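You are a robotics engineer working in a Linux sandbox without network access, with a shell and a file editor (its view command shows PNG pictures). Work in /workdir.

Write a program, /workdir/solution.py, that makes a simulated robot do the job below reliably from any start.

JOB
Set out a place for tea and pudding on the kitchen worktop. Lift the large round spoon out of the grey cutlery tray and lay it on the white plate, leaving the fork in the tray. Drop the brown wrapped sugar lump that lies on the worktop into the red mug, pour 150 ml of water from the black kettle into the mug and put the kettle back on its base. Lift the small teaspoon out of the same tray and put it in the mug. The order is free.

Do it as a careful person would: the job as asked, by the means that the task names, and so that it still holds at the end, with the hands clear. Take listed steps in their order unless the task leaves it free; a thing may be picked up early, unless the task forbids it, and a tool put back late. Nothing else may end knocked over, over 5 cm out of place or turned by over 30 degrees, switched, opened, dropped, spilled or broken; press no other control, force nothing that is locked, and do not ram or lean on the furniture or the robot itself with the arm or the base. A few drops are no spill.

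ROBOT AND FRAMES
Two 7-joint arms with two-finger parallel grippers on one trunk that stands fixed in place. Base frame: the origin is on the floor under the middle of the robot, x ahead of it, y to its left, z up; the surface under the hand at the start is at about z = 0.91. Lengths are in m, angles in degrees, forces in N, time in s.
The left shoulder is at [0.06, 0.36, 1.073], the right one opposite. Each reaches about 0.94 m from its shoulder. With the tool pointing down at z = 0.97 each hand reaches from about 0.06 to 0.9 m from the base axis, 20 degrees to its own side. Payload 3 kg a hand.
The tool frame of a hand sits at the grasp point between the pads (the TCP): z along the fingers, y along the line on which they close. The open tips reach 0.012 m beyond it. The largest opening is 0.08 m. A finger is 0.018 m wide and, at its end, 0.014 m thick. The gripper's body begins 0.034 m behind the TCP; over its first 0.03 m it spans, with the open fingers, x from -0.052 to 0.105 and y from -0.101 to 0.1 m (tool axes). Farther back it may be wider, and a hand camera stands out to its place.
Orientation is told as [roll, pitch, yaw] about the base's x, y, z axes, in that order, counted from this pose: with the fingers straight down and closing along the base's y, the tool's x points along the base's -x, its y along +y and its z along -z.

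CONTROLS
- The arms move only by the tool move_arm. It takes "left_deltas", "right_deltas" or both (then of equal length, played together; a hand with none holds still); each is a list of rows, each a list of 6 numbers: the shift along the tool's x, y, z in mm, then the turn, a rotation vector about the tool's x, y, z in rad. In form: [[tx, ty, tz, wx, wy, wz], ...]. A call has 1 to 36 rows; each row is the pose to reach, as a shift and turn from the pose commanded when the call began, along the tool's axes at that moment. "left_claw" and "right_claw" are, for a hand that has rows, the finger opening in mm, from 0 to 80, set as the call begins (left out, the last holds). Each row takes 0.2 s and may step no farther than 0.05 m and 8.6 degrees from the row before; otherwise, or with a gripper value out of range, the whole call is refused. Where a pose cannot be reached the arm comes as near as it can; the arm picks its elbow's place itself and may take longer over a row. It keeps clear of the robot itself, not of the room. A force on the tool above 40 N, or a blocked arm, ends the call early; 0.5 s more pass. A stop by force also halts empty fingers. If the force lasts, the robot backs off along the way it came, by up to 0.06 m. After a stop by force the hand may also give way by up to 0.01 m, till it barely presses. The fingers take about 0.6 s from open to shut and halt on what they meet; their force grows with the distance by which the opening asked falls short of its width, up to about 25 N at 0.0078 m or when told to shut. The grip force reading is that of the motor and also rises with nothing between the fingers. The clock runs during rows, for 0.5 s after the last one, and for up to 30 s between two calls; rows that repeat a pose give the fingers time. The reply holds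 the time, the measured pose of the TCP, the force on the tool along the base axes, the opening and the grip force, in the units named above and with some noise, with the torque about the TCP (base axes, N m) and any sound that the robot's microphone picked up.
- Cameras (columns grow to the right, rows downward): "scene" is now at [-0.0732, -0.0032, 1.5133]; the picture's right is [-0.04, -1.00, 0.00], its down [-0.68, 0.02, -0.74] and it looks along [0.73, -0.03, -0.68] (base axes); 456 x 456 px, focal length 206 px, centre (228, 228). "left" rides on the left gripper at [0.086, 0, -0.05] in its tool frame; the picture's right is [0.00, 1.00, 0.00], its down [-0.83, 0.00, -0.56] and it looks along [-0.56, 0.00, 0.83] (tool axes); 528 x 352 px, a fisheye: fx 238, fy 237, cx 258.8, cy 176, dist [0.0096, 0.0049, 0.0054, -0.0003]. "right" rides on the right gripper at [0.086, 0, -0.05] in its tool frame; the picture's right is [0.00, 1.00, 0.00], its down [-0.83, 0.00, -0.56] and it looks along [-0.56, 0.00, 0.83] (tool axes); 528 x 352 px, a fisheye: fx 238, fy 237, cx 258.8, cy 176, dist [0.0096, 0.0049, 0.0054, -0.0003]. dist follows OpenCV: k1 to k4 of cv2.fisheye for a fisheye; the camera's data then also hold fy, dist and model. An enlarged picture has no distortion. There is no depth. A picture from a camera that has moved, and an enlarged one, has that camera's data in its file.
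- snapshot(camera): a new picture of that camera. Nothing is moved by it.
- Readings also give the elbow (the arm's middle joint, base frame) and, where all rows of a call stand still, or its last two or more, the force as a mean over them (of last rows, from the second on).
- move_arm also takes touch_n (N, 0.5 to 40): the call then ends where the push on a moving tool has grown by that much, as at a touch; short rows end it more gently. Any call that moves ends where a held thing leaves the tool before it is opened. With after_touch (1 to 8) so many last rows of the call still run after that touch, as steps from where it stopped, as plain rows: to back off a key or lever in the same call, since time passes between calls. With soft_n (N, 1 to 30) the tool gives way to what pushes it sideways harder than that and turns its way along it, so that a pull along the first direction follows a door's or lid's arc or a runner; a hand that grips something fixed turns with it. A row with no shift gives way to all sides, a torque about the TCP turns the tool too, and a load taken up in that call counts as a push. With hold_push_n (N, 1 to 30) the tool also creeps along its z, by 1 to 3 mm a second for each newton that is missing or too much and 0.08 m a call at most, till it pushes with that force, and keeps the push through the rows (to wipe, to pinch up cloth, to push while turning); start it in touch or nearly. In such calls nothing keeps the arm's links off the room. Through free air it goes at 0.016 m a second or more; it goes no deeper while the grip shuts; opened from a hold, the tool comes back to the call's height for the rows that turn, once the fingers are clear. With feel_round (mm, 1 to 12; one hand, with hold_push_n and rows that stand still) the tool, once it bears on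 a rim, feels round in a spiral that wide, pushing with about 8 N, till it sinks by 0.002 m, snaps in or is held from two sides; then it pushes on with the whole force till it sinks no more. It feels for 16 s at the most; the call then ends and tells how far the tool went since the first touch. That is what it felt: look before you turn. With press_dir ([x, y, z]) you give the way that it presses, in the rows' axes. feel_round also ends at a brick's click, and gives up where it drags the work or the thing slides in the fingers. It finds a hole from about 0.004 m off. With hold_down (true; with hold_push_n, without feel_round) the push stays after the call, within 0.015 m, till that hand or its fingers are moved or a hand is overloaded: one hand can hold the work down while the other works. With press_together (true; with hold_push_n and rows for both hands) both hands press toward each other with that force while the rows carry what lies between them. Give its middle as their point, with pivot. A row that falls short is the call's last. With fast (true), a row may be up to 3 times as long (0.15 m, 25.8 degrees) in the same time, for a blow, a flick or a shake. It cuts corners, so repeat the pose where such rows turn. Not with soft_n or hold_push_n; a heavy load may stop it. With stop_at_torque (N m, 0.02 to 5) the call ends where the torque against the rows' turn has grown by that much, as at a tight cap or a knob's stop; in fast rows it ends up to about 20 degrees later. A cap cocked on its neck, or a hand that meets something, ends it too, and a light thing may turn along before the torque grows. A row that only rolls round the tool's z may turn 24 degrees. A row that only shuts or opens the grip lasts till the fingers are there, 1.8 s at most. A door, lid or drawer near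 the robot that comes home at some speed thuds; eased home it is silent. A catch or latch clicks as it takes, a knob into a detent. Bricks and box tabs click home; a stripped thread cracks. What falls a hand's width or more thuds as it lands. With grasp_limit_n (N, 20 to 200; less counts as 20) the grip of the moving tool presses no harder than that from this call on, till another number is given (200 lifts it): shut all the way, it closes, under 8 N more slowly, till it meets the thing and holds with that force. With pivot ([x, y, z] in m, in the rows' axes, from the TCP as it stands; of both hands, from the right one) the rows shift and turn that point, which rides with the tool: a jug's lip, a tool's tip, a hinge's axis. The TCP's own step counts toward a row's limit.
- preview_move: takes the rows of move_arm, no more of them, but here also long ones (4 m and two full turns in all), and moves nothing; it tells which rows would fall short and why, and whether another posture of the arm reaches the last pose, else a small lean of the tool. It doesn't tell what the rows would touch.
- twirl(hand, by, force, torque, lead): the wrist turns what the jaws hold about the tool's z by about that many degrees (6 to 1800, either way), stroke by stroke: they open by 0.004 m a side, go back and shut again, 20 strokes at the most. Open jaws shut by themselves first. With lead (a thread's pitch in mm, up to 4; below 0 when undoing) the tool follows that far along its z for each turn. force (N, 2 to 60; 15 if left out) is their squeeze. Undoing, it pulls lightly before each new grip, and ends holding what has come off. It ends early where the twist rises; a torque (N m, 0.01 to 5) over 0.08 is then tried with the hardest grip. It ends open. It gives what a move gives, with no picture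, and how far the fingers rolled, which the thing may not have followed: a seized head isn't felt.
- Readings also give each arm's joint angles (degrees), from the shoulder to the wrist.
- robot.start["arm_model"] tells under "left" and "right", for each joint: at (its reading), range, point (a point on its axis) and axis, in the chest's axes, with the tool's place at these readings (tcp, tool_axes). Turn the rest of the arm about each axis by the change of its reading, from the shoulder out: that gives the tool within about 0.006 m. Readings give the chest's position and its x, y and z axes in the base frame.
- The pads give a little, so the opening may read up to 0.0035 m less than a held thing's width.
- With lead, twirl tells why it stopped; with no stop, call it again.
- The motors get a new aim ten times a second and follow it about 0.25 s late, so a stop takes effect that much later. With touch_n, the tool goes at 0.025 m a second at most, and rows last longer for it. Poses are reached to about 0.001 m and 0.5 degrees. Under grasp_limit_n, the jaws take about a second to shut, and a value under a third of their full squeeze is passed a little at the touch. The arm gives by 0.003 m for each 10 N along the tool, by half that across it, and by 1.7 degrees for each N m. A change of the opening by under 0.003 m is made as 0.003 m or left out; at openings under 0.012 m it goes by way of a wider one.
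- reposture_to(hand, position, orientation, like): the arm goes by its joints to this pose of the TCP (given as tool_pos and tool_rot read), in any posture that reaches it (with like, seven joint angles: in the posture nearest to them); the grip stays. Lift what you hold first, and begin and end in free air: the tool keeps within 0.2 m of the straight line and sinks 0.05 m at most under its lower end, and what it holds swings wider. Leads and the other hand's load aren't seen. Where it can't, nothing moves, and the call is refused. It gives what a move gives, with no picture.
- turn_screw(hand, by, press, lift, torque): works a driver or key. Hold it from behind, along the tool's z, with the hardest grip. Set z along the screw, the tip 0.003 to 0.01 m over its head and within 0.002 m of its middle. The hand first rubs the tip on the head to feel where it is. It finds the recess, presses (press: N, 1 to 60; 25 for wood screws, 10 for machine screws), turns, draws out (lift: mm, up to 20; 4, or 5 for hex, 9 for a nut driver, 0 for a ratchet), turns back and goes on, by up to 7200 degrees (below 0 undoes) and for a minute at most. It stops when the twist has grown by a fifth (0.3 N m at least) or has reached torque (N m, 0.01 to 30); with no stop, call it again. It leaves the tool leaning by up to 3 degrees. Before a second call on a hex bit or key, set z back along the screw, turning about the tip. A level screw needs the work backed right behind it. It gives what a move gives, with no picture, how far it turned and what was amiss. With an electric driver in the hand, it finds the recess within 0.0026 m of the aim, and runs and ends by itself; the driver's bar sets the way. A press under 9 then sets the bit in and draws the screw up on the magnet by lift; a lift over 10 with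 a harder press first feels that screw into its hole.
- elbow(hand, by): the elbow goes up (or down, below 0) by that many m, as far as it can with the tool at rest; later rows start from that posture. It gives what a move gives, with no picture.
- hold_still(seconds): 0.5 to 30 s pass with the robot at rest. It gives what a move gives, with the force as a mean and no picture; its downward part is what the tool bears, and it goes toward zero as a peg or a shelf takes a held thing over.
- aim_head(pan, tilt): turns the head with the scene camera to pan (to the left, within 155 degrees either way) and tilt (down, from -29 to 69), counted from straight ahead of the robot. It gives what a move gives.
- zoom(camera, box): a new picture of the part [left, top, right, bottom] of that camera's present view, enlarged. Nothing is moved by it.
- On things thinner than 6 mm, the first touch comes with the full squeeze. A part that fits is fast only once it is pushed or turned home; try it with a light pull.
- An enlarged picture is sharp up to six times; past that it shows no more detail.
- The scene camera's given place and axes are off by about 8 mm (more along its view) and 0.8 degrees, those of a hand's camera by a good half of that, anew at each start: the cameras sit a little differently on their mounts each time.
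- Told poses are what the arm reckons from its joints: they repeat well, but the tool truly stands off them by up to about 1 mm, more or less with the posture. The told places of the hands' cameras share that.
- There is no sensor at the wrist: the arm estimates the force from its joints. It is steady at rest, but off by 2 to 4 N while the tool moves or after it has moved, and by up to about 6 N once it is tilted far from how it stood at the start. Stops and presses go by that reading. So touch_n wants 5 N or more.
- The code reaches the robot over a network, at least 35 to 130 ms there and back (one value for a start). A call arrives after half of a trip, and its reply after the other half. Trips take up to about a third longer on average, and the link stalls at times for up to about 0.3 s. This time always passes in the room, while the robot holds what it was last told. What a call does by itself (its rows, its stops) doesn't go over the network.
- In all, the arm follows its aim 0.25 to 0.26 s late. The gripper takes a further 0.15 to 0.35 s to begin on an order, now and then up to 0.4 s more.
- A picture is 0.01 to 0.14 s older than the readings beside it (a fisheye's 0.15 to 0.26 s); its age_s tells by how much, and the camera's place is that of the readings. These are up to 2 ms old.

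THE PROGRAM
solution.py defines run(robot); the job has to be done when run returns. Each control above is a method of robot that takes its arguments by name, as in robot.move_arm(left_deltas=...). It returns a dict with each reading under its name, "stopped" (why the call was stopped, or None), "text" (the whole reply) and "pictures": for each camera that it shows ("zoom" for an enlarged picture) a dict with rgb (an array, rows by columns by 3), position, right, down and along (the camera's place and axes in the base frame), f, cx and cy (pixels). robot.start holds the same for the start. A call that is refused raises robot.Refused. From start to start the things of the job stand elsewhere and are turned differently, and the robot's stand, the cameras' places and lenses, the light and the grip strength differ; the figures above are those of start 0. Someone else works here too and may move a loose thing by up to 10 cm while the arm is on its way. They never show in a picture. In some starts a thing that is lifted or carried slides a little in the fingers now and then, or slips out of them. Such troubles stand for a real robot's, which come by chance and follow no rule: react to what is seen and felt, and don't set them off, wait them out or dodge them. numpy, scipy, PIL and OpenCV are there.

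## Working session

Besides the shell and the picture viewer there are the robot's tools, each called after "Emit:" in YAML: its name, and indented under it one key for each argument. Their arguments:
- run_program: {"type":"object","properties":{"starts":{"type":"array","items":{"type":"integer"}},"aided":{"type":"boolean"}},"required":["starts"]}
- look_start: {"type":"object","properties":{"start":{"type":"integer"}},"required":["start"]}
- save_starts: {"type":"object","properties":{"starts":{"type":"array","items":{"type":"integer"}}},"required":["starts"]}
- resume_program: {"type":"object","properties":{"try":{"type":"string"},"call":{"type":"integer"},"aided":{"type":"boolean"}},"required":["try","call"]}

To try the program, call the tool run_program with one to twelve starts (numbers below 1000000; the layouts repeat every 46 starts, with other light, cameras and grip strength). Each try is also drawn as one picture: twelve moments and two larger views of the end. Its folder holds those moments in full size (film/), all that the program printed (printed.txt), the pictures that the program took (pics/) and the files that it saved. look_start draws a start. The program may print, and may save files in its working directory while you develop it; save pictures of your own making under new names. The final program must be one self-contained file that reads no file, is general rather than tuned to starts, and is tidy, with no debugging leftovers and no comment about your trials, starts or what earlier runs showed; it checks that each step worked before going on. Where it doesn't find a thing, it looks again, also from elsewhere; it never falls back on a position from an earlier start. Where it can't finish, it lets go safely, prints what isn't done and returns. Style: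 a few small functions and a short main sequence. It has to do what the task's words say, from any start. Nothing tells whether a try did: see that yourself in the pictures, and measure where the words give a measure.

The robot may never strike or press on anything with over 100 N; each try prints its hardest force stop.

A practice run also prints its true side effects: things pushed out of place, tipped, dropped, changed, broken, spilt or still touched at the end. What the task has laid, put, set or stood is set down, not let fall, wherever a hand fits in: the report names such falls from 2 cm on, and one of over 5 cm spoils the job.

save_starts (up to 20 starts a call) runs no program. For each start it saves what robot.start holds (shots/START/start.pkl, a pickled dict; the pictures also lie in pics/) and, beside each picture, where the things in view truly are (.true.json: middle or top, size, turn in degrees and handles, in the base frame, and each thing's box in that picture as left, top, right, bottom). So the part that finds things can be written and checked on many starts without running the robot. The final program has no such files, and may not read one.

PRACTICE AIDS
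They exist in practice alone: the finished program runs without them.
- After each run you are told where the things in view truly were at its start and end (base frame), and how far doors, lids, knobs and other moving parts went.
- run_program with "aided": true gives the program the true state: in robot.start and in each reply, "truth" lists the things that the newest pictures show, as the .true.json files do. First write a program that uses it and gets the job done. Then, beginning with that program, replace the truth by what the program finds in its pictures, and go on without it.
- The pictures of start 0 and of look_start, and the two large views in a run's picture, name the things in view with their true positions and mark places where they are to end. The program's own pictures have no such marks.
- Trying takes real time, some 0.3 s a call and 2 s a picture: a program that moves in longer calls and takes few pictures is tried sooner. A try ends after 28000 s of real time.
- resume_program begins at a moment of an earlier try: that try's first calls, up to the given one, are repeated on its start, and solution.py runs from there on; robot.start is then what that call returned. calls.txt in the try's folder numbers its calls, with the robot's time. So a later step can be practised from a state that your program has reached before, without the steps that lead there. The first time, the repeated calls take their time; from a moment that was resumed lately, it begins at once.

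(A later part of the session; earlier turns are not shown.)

```bash
cd /workdir && ls && wc -l src/*.py && cat build.sh
```

```text
__pycache__
build.sh
chk.py
dev.py
dry.py
ds.py
e1.py
e2.py
e3.py
e4.py
e5.py
e6.py
ed.py
flow.py
flow2.py
flow3.py
flow4.py
flow5.py
g1.py
g2.py
g3.py
g4.py
g5.py
g6.py
g7.py
g8.py
g9.py
geo.py
h1.py
h10.py
h11.py
h12.py
h13.py
h2.py
h3.py
h4.py
h5.py
h6.py
h7.py
h8.py
h9.py
i1.py
i2.py
i3.py
i4.py
i5.py
i6.py
i7.py
i8.py
j1.py
j2.py
j3.py
j4.py
j5.py
j6.py
k1.py
k2.py
k3.py
k4.py
k5.py
k6.py
kin.py
layouts.py
mine
mont.py
pics
plantest.py
reach.py
rect.py
room.py
runs
shots
solution.py
src
src_old
src_old2
src_old3
src_old4
src_old5
src_old6
start0
study.py
study2.py
study3.py
study4.py
study5.py
study6.py
study7.py
sum.sh
t1.py
t10.py
t2.py
t3.py
t4.py
t5.py
t6.py
t7.py
t8.py
t9.py
tst.py
v1.py
v10.py
v11.py
v12.py
v13.py
v14.py
v2.py
v3.py
v4.py
v5.py
v6.py
v7.py
v8.py
v9.py
vt.py
w1.py
w2.py
w3.py
w4.py
  410 src/a_motion.py
  209 src/b_vision.py
  146 src/c_kitchen.py
  256 src/d_job.py
  140 src/devtools.py
  296 src/e_kettle.py
   41 src/exp1.py
   24 src/exp2.py
   42 src/f_main.py
   31 src/kdev.py
   19 src/x1.py
    9 src/x2.py
   16 src/x3.py
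   22 src/x4.py
   27 src/x5.py
   18 src/x6.py
   38 src/x7.py
   14 src/x8.py
   16 src/x9.py
 1774 total
#!/bin/bash
# usage: build.sh [extra text | final]
cd /workdir
if [ "$1" = final ]; then cat src/[a-f]_*.py | grep -vE '^ +log\(' > solution.py; else cat src/[a-f]_*.py src/devtools.py > solution.py; echo "$1" >> solution.py; fi
python3 -m py_compile solution.py && wc -l solution.py
```

```bash
cd /workdir && cat src/a_*.py
```

```text
import warnings
from collections import namedtuple

import cv2
import numpy as np
from numpy.linalg import inv
from scipy import ndimage
from scipy.interpolate import PchipInterpolator
from scipy.spatial.transform import Rotation

warnings.filterwarnings('ignore', 'Gimbal lock')

RNG = np.random.default_rng(0)
TOP = 0.91                                       # height of the worktop
RIM = 0.092                                      # height of the mug

# Obstacles as boxes (x from, to, y from, to, z from, to, rounding of the upright edges) in the frame of what is named first.
# The room's origin lies under the worktop's back right corner, with x into the wall and y to the left.
BULK = {'room worktop': [(-0.61, 1, -2, 3, 0, TOP, 0)],
        'room walls': [(0, 1, -2, 3, 0, 3, 0), (-3, 1, 1.43, 3, 0, 3, 0)],
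        'room cabinet': [(-0.595, 1, -2, 0, 0, 3, 0), (-0.635, 0, -2, -0.035, 0, 3, 0)],
        'room cupboards': [(-0.355, 1, -2, 3, 1.375, 3, 0), (-0.39, 0, 0.47, 0.5, 1.385, 1.62, 0), (-0.39, 0, 0.99, 1.14, 1.385, 1.62, 0)],
        'room tap': [(-0.3, 1, 0.95, 3, 0, 1.25, 0)],
        'head': [(-0.1, -0.1, 0, 0, 0, 1.65, 0.12)],
        'mug': [(0, 0, 0, 0, -1, 0.092, 0.04), (0.04, 0.072, 0, 0, -1, 0.08, 0.007)],
        'plate': [(0, 0, 0, 0, -1, 0.024, 0.095)],
        'handle': [(0.03, 0.055, 0, 0, 0.09, 0.117, 0.006)],          # the teaspoon's, where it stands out of the mug
        'sugar': [(-0.017, 0.017, -0.011, 0.011, -1, 0.022, 0)],
        'tray': [(-0.113, 0.113, y, y, -1, 0.03, 0.002) for y in (-0.106, 0, 0.106)]
        + [(x, x, -0.106, 0.106, -1, 0.03, 0.002) for x in (-0.113, 0.113)],
        'base': [(0, 0, 0, 0, -1, 0, 0.087)],
        'kettle': [(0, 0, 0, 0, -1, 0.15, 0.075), (0, 0, 0, 0, -1, 0.215, 0.058), (-0.01, -0.01, 0, 0, -1, 0.238, 0.013),
                   (0.054, 0.054, -0.093, -0.093, -1, 0.03, 0.02)],
        'kettle handle': [(0.05, 0.12, 0, 0, -1, 0.205, 0.012)]}

# The gripper as balls (x, y, z, radius) in the tool frame: palm, body, side box, camera, its arm, flange.
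GRIPPER = ([(0, y, -0.056, 0.023) for y in np.linspace(-0.08, 0.08, 7)]
           + [(0, y, -0.085, 0.029) for y in np.linspace(-0.075, 0.075, 5)]
           + [(-0.036, 0, -0.055, 0.024), (0.092, 0, -0.063, 0.022), (0.055, 0, -0.078, 0.012), (0, 0, -0.13, 0.048)])


# Poses of the tool, one array of candidates for each stop, and the loads (points in the tool frame) taken on at some stops.
Path = namedtuple('Path', 'poses cost loads', defaults=(0, {}))


class Failed(Exception):
    """A step did not work."""


def search(score, low, high, count=200, rounds=20, first=1000):
    """Evolves values between low and high toward the highest score. Gives the best values and their score."""
    values = RNG.uniform(low, high, (first, len(low)))
    elite, scores = values[:0], []
    for _ in range(rounds):
        scores = np.concatenate([scores, *map(score, np.array_split(values, len(values) // 400 + 1))])
        order = np.argsort(-scores)[:count // 5]
        elite, scores = np.vstack([elite, values])[order], scores[order]
        a, b, c = elite[RNG.integers(len(elite), size=(3, count))]
        values = np.clip(a + RNG.uniform(0.05, 0.8, (count, 1)) * (b - c), low, high)
    return elite[0], scores[0]


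# ---------------------------------------------------------------- poses (4 x 4 matrices, or arrays of them)

def frame(rotation, position):
    shape = np.broadcast_shapes(np.shape(rotation)[:-2], np.shape(position)[:-1])
    pose = np.zeros(shape + (4, 4))
    pose[..., :3, :3], pose[..., :3, 3], pose[..., 3, 3] = rotation, position, 1
    return pose


def shift(x=0, y=0, z=0):
    return frame(np.eye(3), np.stack(np.broadcast_arrays(x, y, z), -1))


def turn(axis, degrees):
    angles = np.reshape(degrees, (-1, 1)).astype(float)
    return frame(Rotation.from_euler(axis, angles, degrees=True).as_matrix().reshape(np.shape(degrees) + (3, 3)), np.zeros(3))


def tool(heading, lean=0, spin=0):
    """The fingers lean from straight down toward a heading; with spin 0 the camera trails, with 180 it leads."""
    return turn('z', heading) @ turn('y', 180 - np.asarray(lean)) @ turn('z', spin)


def place(pose, points):
    return np.asarray(points) @ np.swapaxes(pose[..., :3, :3], -1, -2) + pose[..., None, :3, 3]


def spot(pose):
    return pose[..., :3, 3]


def heading_of(pose):
    return np.degrees(np.arctan2(pose[..., 1, 0], pose[..., 0, 0]))


def wrap(degrees):
    return (degrees + 180) % 360 - 180


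def rotvec(a, b):
    """The turn from pose a to pose b, about the base's axes."""
    change = b[..., :3, :3] @ np.swapaxes(a[..., :3, :3], -1, -2)
    return Rotation.from_matrix(change.reshape(-1, 3, 3)).as_rotvec().reshape(change.shape[:-1])


def blend(a, b, share):
    part = rotvec(a, b) * share
    change = Rotation.from_rotvec(part.reshape(-1, 3)).as_matrix().reshape(part.shape + (3,))
    return frame(change @ a[..., :3, :3], spot(a) + (spot(b) - spot(a)) * share)


def between(a, b, steps):
    return [blend(a, b, (i + 1) / steps) for i in range(steps)]


# ---------------------------------------------------------------- free space

def beyond(a, b):
    """Signed distance from a corner, from the distances beyond its two faces."""
    return np.sqrt(np.maximum(a, 0) ** 2 + np.maximum(b, 0) ** 2) + np.minimum(np.maximum(a, b), 0)


def distance(poses, points, but=()):
    """From points to the nearest of the obstacles whose poses are known."""
    columns = np.float32(points.reshape(-1, 3).T)
    gaps = [np.ones_like(columns[0])]
    for name, boxes in BULK.items():
        pose = poses.get(name.split()[0])
        if pose is not None and not name.startswith(tuple(but)):
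            x, y, z = np.float32(pose[:3, :3].T) @ (columns - np.float32(pose[:3, 3:]))
            for x0, x1, y0, y1, z0, z1, rounding in boxes:
                aside = beyond(np.maximum(x0 - x, x - x1), np.maximum(y0 - y, y - y1))
                gaps.append(beyond(aside - rounding, np.maximum(z0 - z, z - z1)))
    return np.min(gaps, 0).reshape(points.shape[:-1])


def least_gap(a, b, reach):
    """Between two sets of balls whose radii add up to reach."""
    a, b = np.float32(a), np.float32(b)
    squares = np.einsum('...i,...i', a, a)[..., None] + np.einsum('...i,...i', b, b)[..., None, :] - 2 * a @ np.swapaxes(b, -1, -2)
    return (np.sqrt(np.abs(squares)) - np.float32(reach)).reshape(*a.shape[:-2], -1).min(-1)


def fingers(opening):
    """Points of the fingers at an opening (mm), a little short of their tips so that these may touch what a thing lies on."""
    half = opening / 2000
    return np.array([(x, side * (half + y), z) for side in (-1, 1) for x, y, z in (
        (0, 0.003, 0.002), (-0.005, 0.012, 0.002), (0.005, 0.012, 0.002), (0, 0.024, -0.026))])


# ---------------------------------------------------------------- an arm

class Arm:
    """One arm: its kinematics, a model of its bulk, and moves that are checked against the free space."""

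    def __init__(self, robot, hand, poses, readings):
        self.robot, self.hand, self.poses, self.readings = robot, hand, poses, readings
        self.other, self.rest, self.parked = None, self.q, True
        self.load = fingers(80)                  # points of the fingers and of what they hold, in the tool frame
        self.trail = None                        # the poses passed since the fingers shut
        model, chest = robot.start['arm_model'][hand], np.array(robot.start['chest position'])
        self.at = np.array(model['at'])
        self.low, self.high = np.array(model['range']).T
        self.low[:2] = -80, -58                  # beyond these, the elbow comes too near the trunk
        self.points = p = np.array(model['point']) + chest
        self.axes = np.array(model['axis']) / np.linalg.norm(model['axis'], axis=1)[:, None]
        self.skew = np.cross(np.eye(3), self.axes[:, None])
        self.tcp = frame(Rotation.from_matrix(np.transpose(model['tool_axes'])).as_matrix(), model['tcp'] + chest)
        side = 1 if hand == 'right' else -1
        ahead, across, down = self.axes[4] * side, self.axes[5] * side, self.tcp[:3, 2]
        offset = p[6] - p[5] - down * ((p[6] - p[5]) @ down)
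        balls = [(0, p[1] - (0, 0, z), 0.085) for z in (0, 0.12, 0.24)]
        balls += [(2, p[1] + (p[2] - p[1]) * t, 0.06) for t in (0.35, 0.6, 0.8)]
        balls += [(3, p[3] + self.axes[3] * t, 0.058) for t in (-0.055, 0, 0.055)]
        balls += [(4, p[4] - ahead * t + across * u, r) for t, u, r in (
            (0.33, 0, 0.057), (0.27, 0, 0.057), (0.21, 0, 0.057), (0.15, 0.055, 0.05), (0.08, 0.08, 0.046), (0, 0.075, 0.057))]
        balls += [(5, p[4] + offset * t - down * u, 0.054) for t, u in ((0, 0), (0.5, 0.01), (1, 0.03), (1, -0.025))]
        balls += [(6, place(self.tcp, [ball[:3]])[0], ball[3]) for ball in GRIPPER + [(0, -0.06 * side, -0.125, 0.032)]]
        self.link, self.centres, self.radii = (np.array(column) for column in zip(*balls))

    def read(self, name):
        return np.array(self.readings[f'{self.hand}_{name}'])

    @property
    def q(self):
        return self.read('joint angles')

    @property
    def pose(self):
        rotation = Rotation.from_euler('xyz', self.read('tool_rot'), degrees=True).as_matrix()
        return frame(rotation, self.read('tool_pos')) @ tool(0)

    # kinematics, for any array of postures

    def links(self, q):
        angle = np.radians(q - self.at)[..., None, None]
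        rotation = np.eye(3) + np.sin(angle) * self.skew + (1 - np.cos(angle)) * (self.skew @ self.skew)
        links = frame(rotation, self.points - (rotation @ self.points[..., None])[..., 0])
        for i in range(1, 7):
            links[..., i, :, :] = links[..., i - 1, :, :] @ links[..., i, :, :]
        return links

    def forward(self, q):
        return self.links(q)[..., 6, :, :] @ self.tcp

    def balls(self, q):
        links = self.links(q)
        return np.concatenate([place(links[..., i, :, :], self.centres[self.link == i]) for i in range(7)], -2)

    def solve(self, pose, q, rounds):
        """Damped least-motion steps toward the pose, as the arm itself takes them. Gives the posture and its miss."""
        for _ in range(rounds):
            links = self.links(q)
            now = links[..., 6, :, :] @ self.tcp
            axes = (links[..., :3, :3] @ self.axes[..., None])[..., 0]
            points = (links[..., :3, :3] @ self.points[..., None])[..., 0] + spot(links)
            miss = np.concatenate([spot(pose) - spot(now), 0.3 * rotvec(now, pose)], -1)
            jacobian = np.concatenate([np.cross(axes, spot(now)[..., None, :] - points), 0.3 * axes], -1)
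            square = np.swapaxes(jacobian, -1, -2) @ jacobian + 4e-4 * np.eye(6)
            step = np.degrees(jacobian @ np.linalg.solve(square, miss[..., None]))[..., 0]
            q = np.clip(q + step / np.maximum(1, np.abs(step).max(-1, keepdims=True) / 20), self.low, self.high)
        return q, np.linalg.norm(miss, axis=-1)

    def clearance(self, q, load, but=()):
        """The least gaps of the arm (to the room, the things, the parked other arm and its own upper part) and of its load."""
        balls = self.balls(q)
        moving, far, near = np.sum(self.link < 2), np.sum(self.link < 6), np.sum(self.link < 4)
        gaps = distance(self.poses, balls[..., moving:, :], but) - self.radii[moving:]
        links, gripper = gaps[..., :far - moving].min(-1), gaps[..., far - moving:].min(-1)
        room = np.minimum(np.maximum(links - 0.012, links / 2), gripper)         # the links' places are less sure
        other = least_gap(balls, self.other.balls(self.other.rest), self.radii[:, None] + self.other.radii)
        own = least_gap(balls[..., far:, :], balls[..., :near, :], self.radii[far:, None] + self.radii[:near])
        return np.minimum(room, np.minimum(other - 0.045, own - 0.02)), distance(self.poses, place(self.forward(q), load), but).min(-1)

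    def rate(self, path, q, but, leeway):
        """Plays candidate paths through. The merit grows with clearance and joint slack, and is below 0 where they fail."""
        ease, fault, travel, load = [], 0, 0, self.load
        for i, pose in enumerate(path.poses):
            last, (q, miss), load = q, self.solve(pose, q, 4), path.loads.get(i, load)
            slack = np.minimum(q - self.low, self.high - q - (0, 0, 0, 3, 0, 0, 0)).min(-1) / 1000
            margins = np.stack([*self.clearance(q, load, but), slack], -1)
            ease.append(np.minimum(margins, (0.04, 0.02, 0.02)))
            fault = np.maximum.reduce(np.broadcast_arrays(fault, 0.004 - margins.min(-1), miss - 0.002))
            travel = travel + np.linalg.norm(q - last, axis=-1)
        merit = 1 + 5 * (np.min(ease, 0) + np.mean(ease, 0) / 2).sum(-1) - path.cost - travel * 1e-4 - 50 * fault
        return np.where(fault > leeway, -fault, merit)

    def plan(self, path, bounds=(), onward=False, but=(), effort=1):
        """Searches a family of paths, begun in any elbow-up posture or onward from the present one.
        Gives the merit, the path's values and its first posture."""
        postures = [self.q] * 2 if onward else [(-60, -40, -110, 30, -155, -20, -200), (130, 70, 110, 160, 155, 120, 110)]
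        low, high = np.hstack([np.reshape(bounds, (-1, 2)).T, postures])

        def score(values):
            candidates = path(*values.T[:-7])
            q = values[:, -7:]
            if not onward:
                q[:] = self.solve(candidates.poses[0], q, 16)[0]
            return self.rate(candidates, q, but, 0.004 * onward) - np.linalg.norm(q - self.q, axis=1) * 2.5e-4

        found, merit = search(score, low, high, 100, int(7 * effort), int(400 * effort))
        return merit, found[:-7], found[-7:]

    # moves

    def note(self, reply):
        self.readings.update(reply)
        for line in reply['text'].splitlines():
            if 'leant' in line:
                print(line)
        return reply['stopped']

    def reposture(self, pose, q):
        angles = Rotation.from_matrix((pose @ tool(0))[:3, :3]).as_euler('xyz', degrees=True)
        return self.note(self.robot.reposture_to(hand=self.hand, position=spot(pose).tolist(), orientation=angles.tolist(), like=q.tolist()))

    def foresee(self, rows, q):
        """The postures at the present pose and along the rows when begun near q, their misses, and the gaps that the links keep."""
        steps = [(q, 0)]
        for pose in (self.pose, *rows):
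            steps.append(self.solve(pose, steps[-1][0], 3))
        postures, misses = map(np.array, zip(*steps[1:]))
        gaps = distance(self.poses, self.balls(postures), ['kettle handle']) - self.radii
        return postures, misses, gaps[..., (self.link > 1) & (self.link < 6)].min(-1)

    def swerve(self, rows):
        """Swings the elbow a little, with the tool at rest, if that leaves more room along the rows. Tells whether it did."""
        postures, misses, gaps = self.foresee(rows, self.q + np.vstack([np.zeros(7), RNG.normal(0, 7, (30, 7))]))
        room = (gaps - 5 * misses).min(0)
        log('swerve', self.hand, room[0], room.max(), postures[0, room.argmax()] - self.q)
        try:
            return room.max() > room[0] + 0.002 and not self.reposture(self.pose, postures[0, room.argmax()])
        except self.robot.Refused:
            return False

    def stretch(self, rows):
        """How many of the rows are safe in one call. The arm picks its postures itself, and strays from the foreseen ones as it goes."""
        for swerves in range(9):
            postures, _, gaps = self.foresee(rows, self.q)
            if gaps[1:].min() > 0.014 or swerves == 8 or not self.swerve(rows):
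                break
        strayed = 3e-4 * np.linalg.norm(postures[:-1] - postures[0], axis=1)
        log('FORESEE', self.hand, len(rows), gaps[0], gaps.min(), (gaps[1:] - strayed).min())
        return np.append(gaps[1:] - strayed < min(0.006, gaps[0] - 0.0005), True).argmax()

    def move(self, *poses, step=0.03, swing=6, rest=0, **options):
        """Straight moves through the poses, in rows no longer than step (m) and swing (degrees). Tells of a stop."""
        rows = [self.pose]
        for pose in poses:
            size = max(np.linalg.norm(spot(pose) - spot(rows[-1])) / step, np.degrees(np.linalg.norm(rotvec(rows[-1], pose))) / swing)
            rows += between(rows[-1], pose, max(1, int(np.ceil(size))))
        rows = rows[1:] + rows[-1:] * rest
        while rows:
            count = self.stretch(rows[:36])
            if not count:
                return f'the {self.hand} arm has no room to go on'
            start, part, rows = self.pose, np.array(rows[:count]), rows[count:]
            local = inv(start) @ part
            options[f'{self.hand}_deltas'] = np.hstack([1000 * spot(local), rotvec(np.eye(4), local)]).tolist()
            stopped = self.note(self.robot.move_arm(**options))
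            if self.trail is not None:
                self.trail += [start, *part[:np.linalg.norm(part - self.pose, axis=(1, 2)).argmin()]]
            if stopped:
                return stopped

    def go(self, *poses, **options):
        stopped = self.move(*poses, **options)
        if stopped:
            raise Failed(stopped)

    def touch(self, pose):
        """Feels its way to a pose, and eases off where it meets something. Tells whether it did."""
        stopped = self.move(pose, step=0.0015, swing=1, touch_n=6)
        if stopped:
            self.go(shift(z=0.0008) @ self.pose)
        return bool(stopped)

    def grip(self, opening):
        """Sets the fingers (mm) and gives the width that they reach (m)."""
        self.note(self.robot.move_arm(**{f'{self.hand}_deltas': [[0] * 6] * 3, f'{self.hand}_claw': float(opening)}))
        self.load, self.trail = fingers(opening), None if opening else []
        return self.read('width')

    def route(self, goal, shortest):
        """Postures that lead to the goal with room to spare: a tree of ways grows from each end until the two meet."""
        ends = np.array([self.q, goal])
        gaps = np.minimum(*self.clearance(ends, self.load)) - 0.006
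        low, high = np.maximum(ends.min(0) - 70, self.low + 8), np.minimum(ends.max(0) + 70, self.high - 8)

        def free(a, b, room):
            q = np.linspace(a, b, 4 + int(np.abs(b - a).max() / 3), axis=-2)
            wanted = np.minimum(room, (gaps + np.linalg.norm(q[..., None, :] - ends, axis=-1) * 8e-4).min(-1))
            return (np.minimum(*self.clearance(q, self.load)) > wanted).all(-1)

        def nearest(tree, postures):
            tips = np.array([way[-1] for way in tree])
            index = np.linalg.norm(postures[:, None] - tips, axis=2).argmin(1)
            return [tree[i] for i in index], tips[index]

        if shortest and free(*ends, 0.035):
            return [goal]
        trees = [[(end,)] for end in ends]
        for count, room in enumerate(np.linspace(0.035, 0.012, 200)):
            tree, aims = trees[count % 2], RNG.uniform(low, high, (30, 7))
            ways, tips = nearest(tree, aims)
            steps = tips + (aims - tips) * RNG.uniform(8, 45, (30, 1)) / np.linalg.norm(aims - tips, axis=1, keepdims=True)
            steps = np.clip(steps, self.low, self.high)
            grown = np.flatnonzero(free(tips, steps, room))
            tree += [(*ways[i], steps[i]) for i in grown]
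            others, tips = nearest(trees[1 - count % 2], steps)
            for i in sorted(grown, key=lambda i: np.linalg.norm(steps[i] - tips[i]))[:3]:
                if free(steps[i], tips[i], room):
                    way, stops = np.array([*ways[i], steps[i], *others[i][::-1]])[::(-1) ** count], []
                    while len(way) > 1:
                        way = way[max(1, np.flatnonzero(free(way[0], way, room) & shortest).max(initial=0)):]
                        stops.append(way[0])
                    return stops
        raise Failed(f'the {self.hand} arm finds no free way')

    def travel(self, goal):
        """Goes to a posture by the joints, in legs short enough for the arm to keep to the planned line."""
        self.other.park()
        self.parked = False
        for attempt in range(5):
            try:
                for stop in self.route(goal, attempt < 2):
                    for q in np.linspace(self.q, stop, 2 + int(np.abs(stop - self.q).max() // (30 if attempt else 70)))[1:]:
                        stopped = self.reposture(self.forward(q), q)
                        if stopped:
                            raise Failed(stopped)
                return
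            except self.robot.Refused:
                continue
        raise Failed(f'the {self.hand} arm refuses its way')

    def park(self):
        if not self.parked:
            self.travel(self.rest)
            self.parked = True

    def clear_out(self):
        """Draws back from the cupboards, and goes to rest beside the trunk, out of the other arm's way and the head's view."""
        self.go(shift(*self.poses['room'][:3, :2] @ (-0.07, 0.025)) @ self.pose, step=0.02)
        side = 1 if self.hand == 'left' else -1
        _, _, rest = self.plan(lambda x, y, z, heading: Path([shift(x, side * y, z) @ tool(heading)], (x - y + 0.5) / 4),
                               [(0.25, 0.4), (0.25, 0.55), (1.2, 1.3), (-40, 40)])
        self.travel(rest)
        self.rest, self.parked = rest, True
```

```bash
cd /workdir && cat src/d_*.py src/f_*.py
```

```text
# ---------------------------------------------------------------- taking and bringing

BOW = [(-0.12, 0.12), (-0.12, 0.12)]                     # how far a carry may stray from the straight line


def hop(start, goal, bow):
    """Poses that lead from the start to the goal along a bowed line."""
    return [shift(*np.multiply(bow, np.sin(np.pi * share))) @ blend(start, goal, share) for share in np.linspace(0, 1, 8)]


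def on_tips(lean):
    """The tool's pose over a point that its fingertips just touch."""
    return shift(z=0.0114 * np.cos(np.radians(lean)) + 0.009 * np.abs(np.sin(np.radians(lean)))) @ tool(0, lean)


# How to handle a thing. grasp(*values) gives the tool's pose in the thing's frame and a cost; delivery(start, grasp, *values)
# gives the way to a stop with a view of the target, the rest of the way and a cost. Each has the bounds of its values.
Handling = namedtuple('Handling', 'name target opening widths hull grasp grasp_bounds delivery delivery_bounds')


def carrying(how, start, grasp, values):
    way, rest, cost = how.delivery(start, grasp, *values)
    detour = sum(np.linalg.norm(spot(b) - spot(a), axis=-1) for a, b in zip(way, way[1:])) - apart(way[0], way[-1])
    hull = place(inv(grasp), how.hull)
    loads = {0: np.concatenate([hull, np.broadcast_to(fingers(0), hull.shape[:-2] + fingers(0).shape)], -2), len(way): fingers(0)}
    return Path(way + rest + [rest[-1] @ shift(z=-0.1)], cost + detour / 2, loads)


def passable(kitchen, how):
    """What is no obstacle to the handling of a thing: itself, and the plate if it lies there."""
    poses = kitchen.poses
    return [how.name] + ['plate'] * int('plate' in poses and apart(poses['plate'], poses[how.name]) < 0.085)


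def take(kitchen, how):
    """Grips a thing in a way that lets the same arm deliver it. Gives that arm and the tool's pose in the thing's frame."""
    def path(*values):
        grasp, cost = how.grasp(*values[:len(how.grasp_bounds)])
        start = kitchen.poses[how.name] @ grasp
        onward = carrying(how, start, grasp, values[len(how.grasp_bounds):])
        loads = {0: fingers(how.opening), **{stop + 3: load for stop, load in onward.loads.items()}}
        return Path([start @ shift(z=-0.1), start @ shift(z=-0.035), start] + onward.poses, cost + onward.cost, loads)

    values, q, arm = kitchen.choose(f'handle the {how.name}', path, how.grasp_bounds + how.delivery_bounds, passable(kitchen, how))
    *approach, start = path(*values).poses[:3]
    arm.travel(q)
    arm.grip(how.opening)
    for pose in approach:
        arm.go(pose, step=0.015)
        if not kitchen.stays(kitchen.photo(arm.hand), how.name):
            raise Failed(f'the {how.name} has been moved')
    arm.touch(start)
    if not how.widths[0] < arm.grip(0) < how.widths[1]:
        raise Failed(f'the fingers missed the {how.name}')
    return arm, inv(kitchen.poses[how.name]) @ arm.pose


def bring(kitchen, how, arm, grasp):
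    """Carries the held thing until the target is seen where the plan expects it. Gives the rest of the way."""
    for _ in range(4):
        values, *_ = kitchen.choose(f'carry the {how.name} on', lambda *values: carrying(how, arm.pose, grasp, values),
                                    how.delivery_bounds, passable(kitchen, how), 1, arm)
        way, rest, _ = how.delivery(arm.pose, grasp, *values)
        arm.go(*way, step=0.02)
        if arm.read('width') < how.widths[0]:
            raise Failed(f'the {how.name} has slipped out')
        picture = kitchen.photo(arm.hand)
        if how.target is None or kitchen.stays(picture, how.target):
            return rest
        if not kitchen.sees(picture, how.target):
            break
    raise Failed(f'the {how.target} has been moved')


def release(arm, opening, back=0.1):
    arm.grip(opening)
    arm.go(arm.pose @ shift(z=-back), step=0.012)


# ---------------------------------------------------------------- sugar and spoons

def drop_sugar(kitchen):
    def grasp(heading, lean, ahead):
        askew = (heading + 45) % 90 - 45
        pose = turn('z', heading) @ shift(ahead, 0, 0.001) @ on_tips(lean)
        return pose, (askew / 70) ** 2 + (lean / 80) ** 2 + 12 * np.abs(ahead)

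    def delivery(start, grasp, heading, lean, *bow):
        over = shift(*spot(kitchen.poses['mug'])) @ shift(z=RIM + 0.018) @ tool(heading, lean)
        return hop(shift(z=0.035) @ start, over @ shift(z=-0.06), bow), [over], 0

    how = Handling('sugar', 'mug', 60, (0.008, 0.042), np.array([(0, 0, 0.008)]),
                   grasp, [(-180, 180), (-32, 32), (-0.016, 0.016)], delivery, [(-180, 180), (-20, 10), *BOW, (0, 0.06)])
    kitchen.find('sugar')
    arm, held = take(kitchen, how)
    arm.go(*bring(kitchen, how, arm, held), step=0.015)
    release(arm, 45)
    del kitchen.poses['sugar']


def sugar_in_mug(kitchen):
    """Looks into the mug, and tells whether a part of its inside is browner than the rest."""
    picture = kitchen.find('mug')
    mouth = np.array([ring(radius, RIM)[0] for radius in np.arange(0.002, 0.029, 0.002)])
    r, g, _ = np.moveaxis(picture.sample(picture.rgb + 1, place(kitchen.poses['mug'], mouth)), -1, 0)
    most, usual = np.nanpercentile(np.log(r / g), (97, 50))
    log('brown', most - usual)
    return most - usual > 0.075


def free_handle(kitchen, name, along):
    """Where a spoon's handle lies too near a wall for a finger to go between, the shut fingertips draw it away."""
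    handle = kitchen.poses[name] @ shift(along)
    right, left = distance(kitchen.poses, place(handle, [(0, -0.002, 0.01), (0, 0.002, 0.01)]), ['room worktop', 'plate'])
    if min(right, left) > 0.026 or abs(left - right) < 0.002:
        return

    def path(flip, aside):
        down = handle @ shift(0, aside * np.sign(left - right)) @ tool(90 * np.sign(flip)) @ shift(z=-0.012)
        drawn = shift(*handle[:3, 1] * np.sign(left - right) * (0.035 - min(right, left))) @ down
        return Path([shift(z=0.05) @ down, down, drawn, shift(z=0.05) @ drawn], 10 * aside, {0: fingers(0)})

    values, q, arm = kitchen.choose(f'free the {name}', path, [(-1, 1), (0, 0.007)])
    _, down, drawn, above = path(*values).poses
    arm.travel(q)
    arm.grip(0)
    arm.touch(shift(z=-0.004) @ down)
    arm.go(shift(*spot(drawn) - spot(down)) @ arm.pose, step=0.003, hold_push_n=4)
    arm.go(above)
    arm.grip(28)
    kitchen.find(name, 'tray')


def lay_spoon(kitchen):
    """Carries the spoon low and lengthwise, so that it spans the gap between the tray and the plate."""
    def grasp(along, aside, lean, flip):
        pose = shift(along, aside, -0.006) @ on_tips(lean) @ turn('z', 180 * (flip > 0))
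        return pose, (lean / 40) ** 2 + 8 * np.abs(along - 0.015) + 15 * np.abs(aside)

    def delivery(start, grasp, heading, *bow):
        laid = shift(*spot(kitchen.poses['plate'])) @ turn('z', heading) @ shift(-0.012, 0, 0.016) @ turn('y', 4) @ grasp
        lifted, course = shift(z=0.041) @ start, spot(laid) - spot(start)
        turning = between(lifted, frame(laid[..., :3, :3], spot(lifted)), 4)
        askew = np.sin(np.radians(heading) - np.arctan2(course[..., 1], course[..., 0]))
        return [lifted, *turning[:-1], *hop(turning[-1], shift(z=0.033) @ laid, bow)], [shift(z=0.016) @ laid], 0.2 * askew ** 2

    how = Handling('spoon', 'plate', 36, (0.002, 0.016), np.array([(x, 0, 0.006) for x in np.linspace(-0.094, 0.096, 9)]),
                   grasp, [(-0.06, 0.022), (-0.01, 0.01), (-10, 10), (-1, 1)], delivery, [(-180, 180), *BOW])
    kitchen.find('spoon', 'tray')
    free_handle(kitchen, 'spoon', 0)
    arm, held = take(kitchen, how)
    arm.go(*bring(kitchen, how, arm, held), step=0.01)
    arm.touch(shift(z=-0.02) @ arm.pose)
    release(arm, 36)


def spoon_on_plate(kitchen):
    picture = kitchen.find('plate')
    spoon, score = locate(picture, 'spoon', spot(kitchen.poses['plate']), 0.04)
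    log('on plate', score, apart(spoon, kitchen.poses['plate']))
    return score > 0.55 and apart(spoon, kitchen.poses['plate']) < 0.037


def stand_teaspoon(kitchen):
    """Stands the teaspoon in the mug, with its handle away from where the fingers pinch the rim."""
    poses = kitchen.poses

    def grasp(along, aside, lean):
        return shift(along, aside, -0.006) @ on_tips(lean) @ turn('z', 180), 8 * np.abs(along + 0.042) + 15 * np.abs(aside) - lean / 200

    def delivery(start, grasp, heading, pitch, *bow):
        mug = shift(*spot(poses['mug'])) @ turn('z', heading)

        def tip_at(ahead, height, pitch):
            return mug @ shift(ahead, 0, height) @ turn('y', pitch) @ shift(-0.067) @ grasp

        rest = [tip_at(0.03, RIM + 0.03, 45), tip_at(0.005, RIM + 0.02, pitch), tip_at(0.01, 0.06, pitch), tip_at(0.015, 0.022, pitch)]
        crowding = np.maximum(0.05 - apart(mug @ shift(-0.037), poses.get('pinch', np.eye(4))), 0)
        return hop(shift(z=0.045) @ start, tip_at(0.075, RIM + 0.05, 15), bow), rest, 8 * crowding

    how = Handling('teaspoon', 'mug', 28, (0.002, 0.016), np.array([(x, 0, 0.006) for x in np.linspace(-0.063, 0.067, 7)]),
                   grasp, [(-0.054, -0.03), (-0.007, 0.007), (0, 25)], delivery, [(-180, 180), (70, 85), *BOW, (0, 0.06)])
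    kitchen.find('teaspoon', 'tray')
    free_handle(kitchen, 'teaspoon', -0.04)
    arm, held = take(kitchen, how)
    arm.go(*bring(kitchen, how, arm, held), step=0.012, swing=4)
    arm.touch(shift(z=-0.012) @ arm.pose)
    release(arm, 28)


def teaspoon_in_mug(kitchen):
    """Looks at the mug from above, and tells whether the teaspoon's handle hides a part of the rim, which is red or glares."""
    picture, mug = kitchen.find('mug'), kitchen.poses['mug']
    rim = place(mug @ turn('z', np.arange(0, 360, 2)), [(radius, 0, RIM) for radius in (0.036, 0.0375, 0.039)])
    red, light = picture.sample(picture.features['red'], rim).max(1), picture.sample(picture.rgb, rim)[..., 0].max(1)
    shown = ndimage.uniform_filter1d(red / np.median(red) + np.maximum(light / np.median(light) - 1.2, 0), 6, mode='wrap')
    log('rim', shown.min(), np.median(red), shown.argmin() * 2)
    if shown.min() < 0.1:
        kitchen.poses['handle'] = mug @ turn('z', 2 * shown.argmin())
        return True


# ---------------------------------------------------------------- the mug

def move_mug(kitchen):
    """Pinches the mug by its rim and carries it, just clear of the worktop and unturned, to its goal."""
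    poses = kitchen.poses

    def grasp(azimuth, lean, flip):
        pose = turn('z', azimuth) @ shift(0.037, 0, RIM - 0.008) @ tool(90 * np.sign(flip), lean)
        hand = np.array(GRIPPER + [(0, y, -0.015, 0.015) for y in (-0.025, 0.025)])
        gaps = distance(riding, place(poses['mug'] @ pose, hand[:, :3])) - hand[:, 3]
        return pose, (lean / 80) ** 2 + 60 * np.maximum(0.012 - gaps.min(-1), 0)

    def delivery(start, grasp, heading, short, *bow):
        down = frame(poses['mug'][:3, :3], spot(shift(*spot(poses['goal'])) @ turn('z', heading) @ shift(short))) @ grasp
        return hop(shift(z=0.006) @ start, shift(z=0.006) @ down, bow), [down], 2 * short + (short / 0.06) ** 2

    hull = np.concatenate([ring(0.025, 0.012)[0][::5], [(0.072, 0, 0.03)]])
    how = Handling('mug', None, 30, (0.001, 0.012), hull,
                   grasp, [(45, 315), (-55, 55), (-1, 1)], delivery, [(-180, 180), (0, 0.034), *BOW])
    riding = {'handle': poses.pop('handle', None)}
    arm, held = take(kitchen, how)
    poses.setdefault('home', poses['mug'])
    arm.touch(shift(z=-0.002) @ bring(kitchen, how, arm, held)[0])
    poses['mug'], poses['pinch'] = arm.pose @ inv(held), arm.pose
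    release(arm, 30)


def mug_at_goal(kitchen):
    teaspoon_in_mug(kitchen)
    return apart(kitchen.poses['mug'], kitchen.poses.get('goal', np.eye(4))) < 0.04


def fetch_mug(kitchen):
    """Brings the mug to a free place near the front of the worktop, between the two arms."""
    poses = kitchen.poses
    kitchen.find('mug')
    x, y = np.mgrid[-0.55:-0.38:0.005, 0.1:0.4:0.005].reshape(2, -1)
    places = frame(poses['mug'][:3, :3], spot(poses['room'] @ shift(x, y, TOP)))
    free = distance(poses, place(places, [(0, 0, 0.01), (0.04, 0, 0.01)]), ['room worktop', 'mug', 'handle']).min(1)
    poses['goal'] = places[np.argmax(5 * np.minimum(free, 0.07) - np.hypot(x + 0.5, y - 0.3))]
    if apart(poses['mug'], poses['goal']) > 0.04:
        move_mug(kitchen)
        if not mug_at_goal(kitchen):
            raise Failed('the mug has not come along')


def return_mug(kitchen):
    poses = kitchen.poses
    teaspoon_in_mug(kitchen)
    poses['goal'] = poses.get('home', poses['mug'])
    if apart(poses['mug'], poses['goal']) > 0.02:
        move_mug(kitchen)


# ---------------------------------------------------------------- the job

def let_go(kitchen):
    """Puts what a hand holds back the way it came, and gets the hands clear."""
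    for arm in kitchen.arms:
        if not arm.parked:
            if arm.trail and arm.read('width') > 0.001:
                arm.move(*arm.trail[::-1], step=0.01, touch_n=10)
            arm.grip(np.clip(1000 * arm.read('width') + 20, 30, 80))
            arm.move(arm.pose @ shift(z=-0.05), step=0.01, touch_n=10)


def safely(kitchen, *actions):
    """Gives what the last of the actions gives. Where one fails, it says why and lets go."""
    try:
        return [action(kitchen) for action in actions][-1]
    except Failed as trouble:
        print(trouble)
        let_go(kitchen)


def attempt(kitchen, step, check):
    """Takes a step from a fresh survey until it is seen to have worked. Tells whether it has."""
    for _ in range(8):
        safely(kitchen, Kitchen.survey, step)
        if safely(kitchen, check):
            return True


STEPS = [(pour_water, water_poured), (drop_sugar, sugar_in_mug), (stand_teaspoon, teaspoon_in_mug),
         (return_mug, mug_at_goal), (lay_spoon, spoon_on_plate)]


def run(robot):
    kitchen = Kitchen(robot)
    ready = any(safely(kitchen, Kitchen.get_ready) for _ in range(3))
    for step, check in STEPS:
        if not (ready and attempt(kitchen, step, check)):
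            print('not done:', step.__name__.replace('_', ' '))
    safely(kitchen, Kitchen.park)
```

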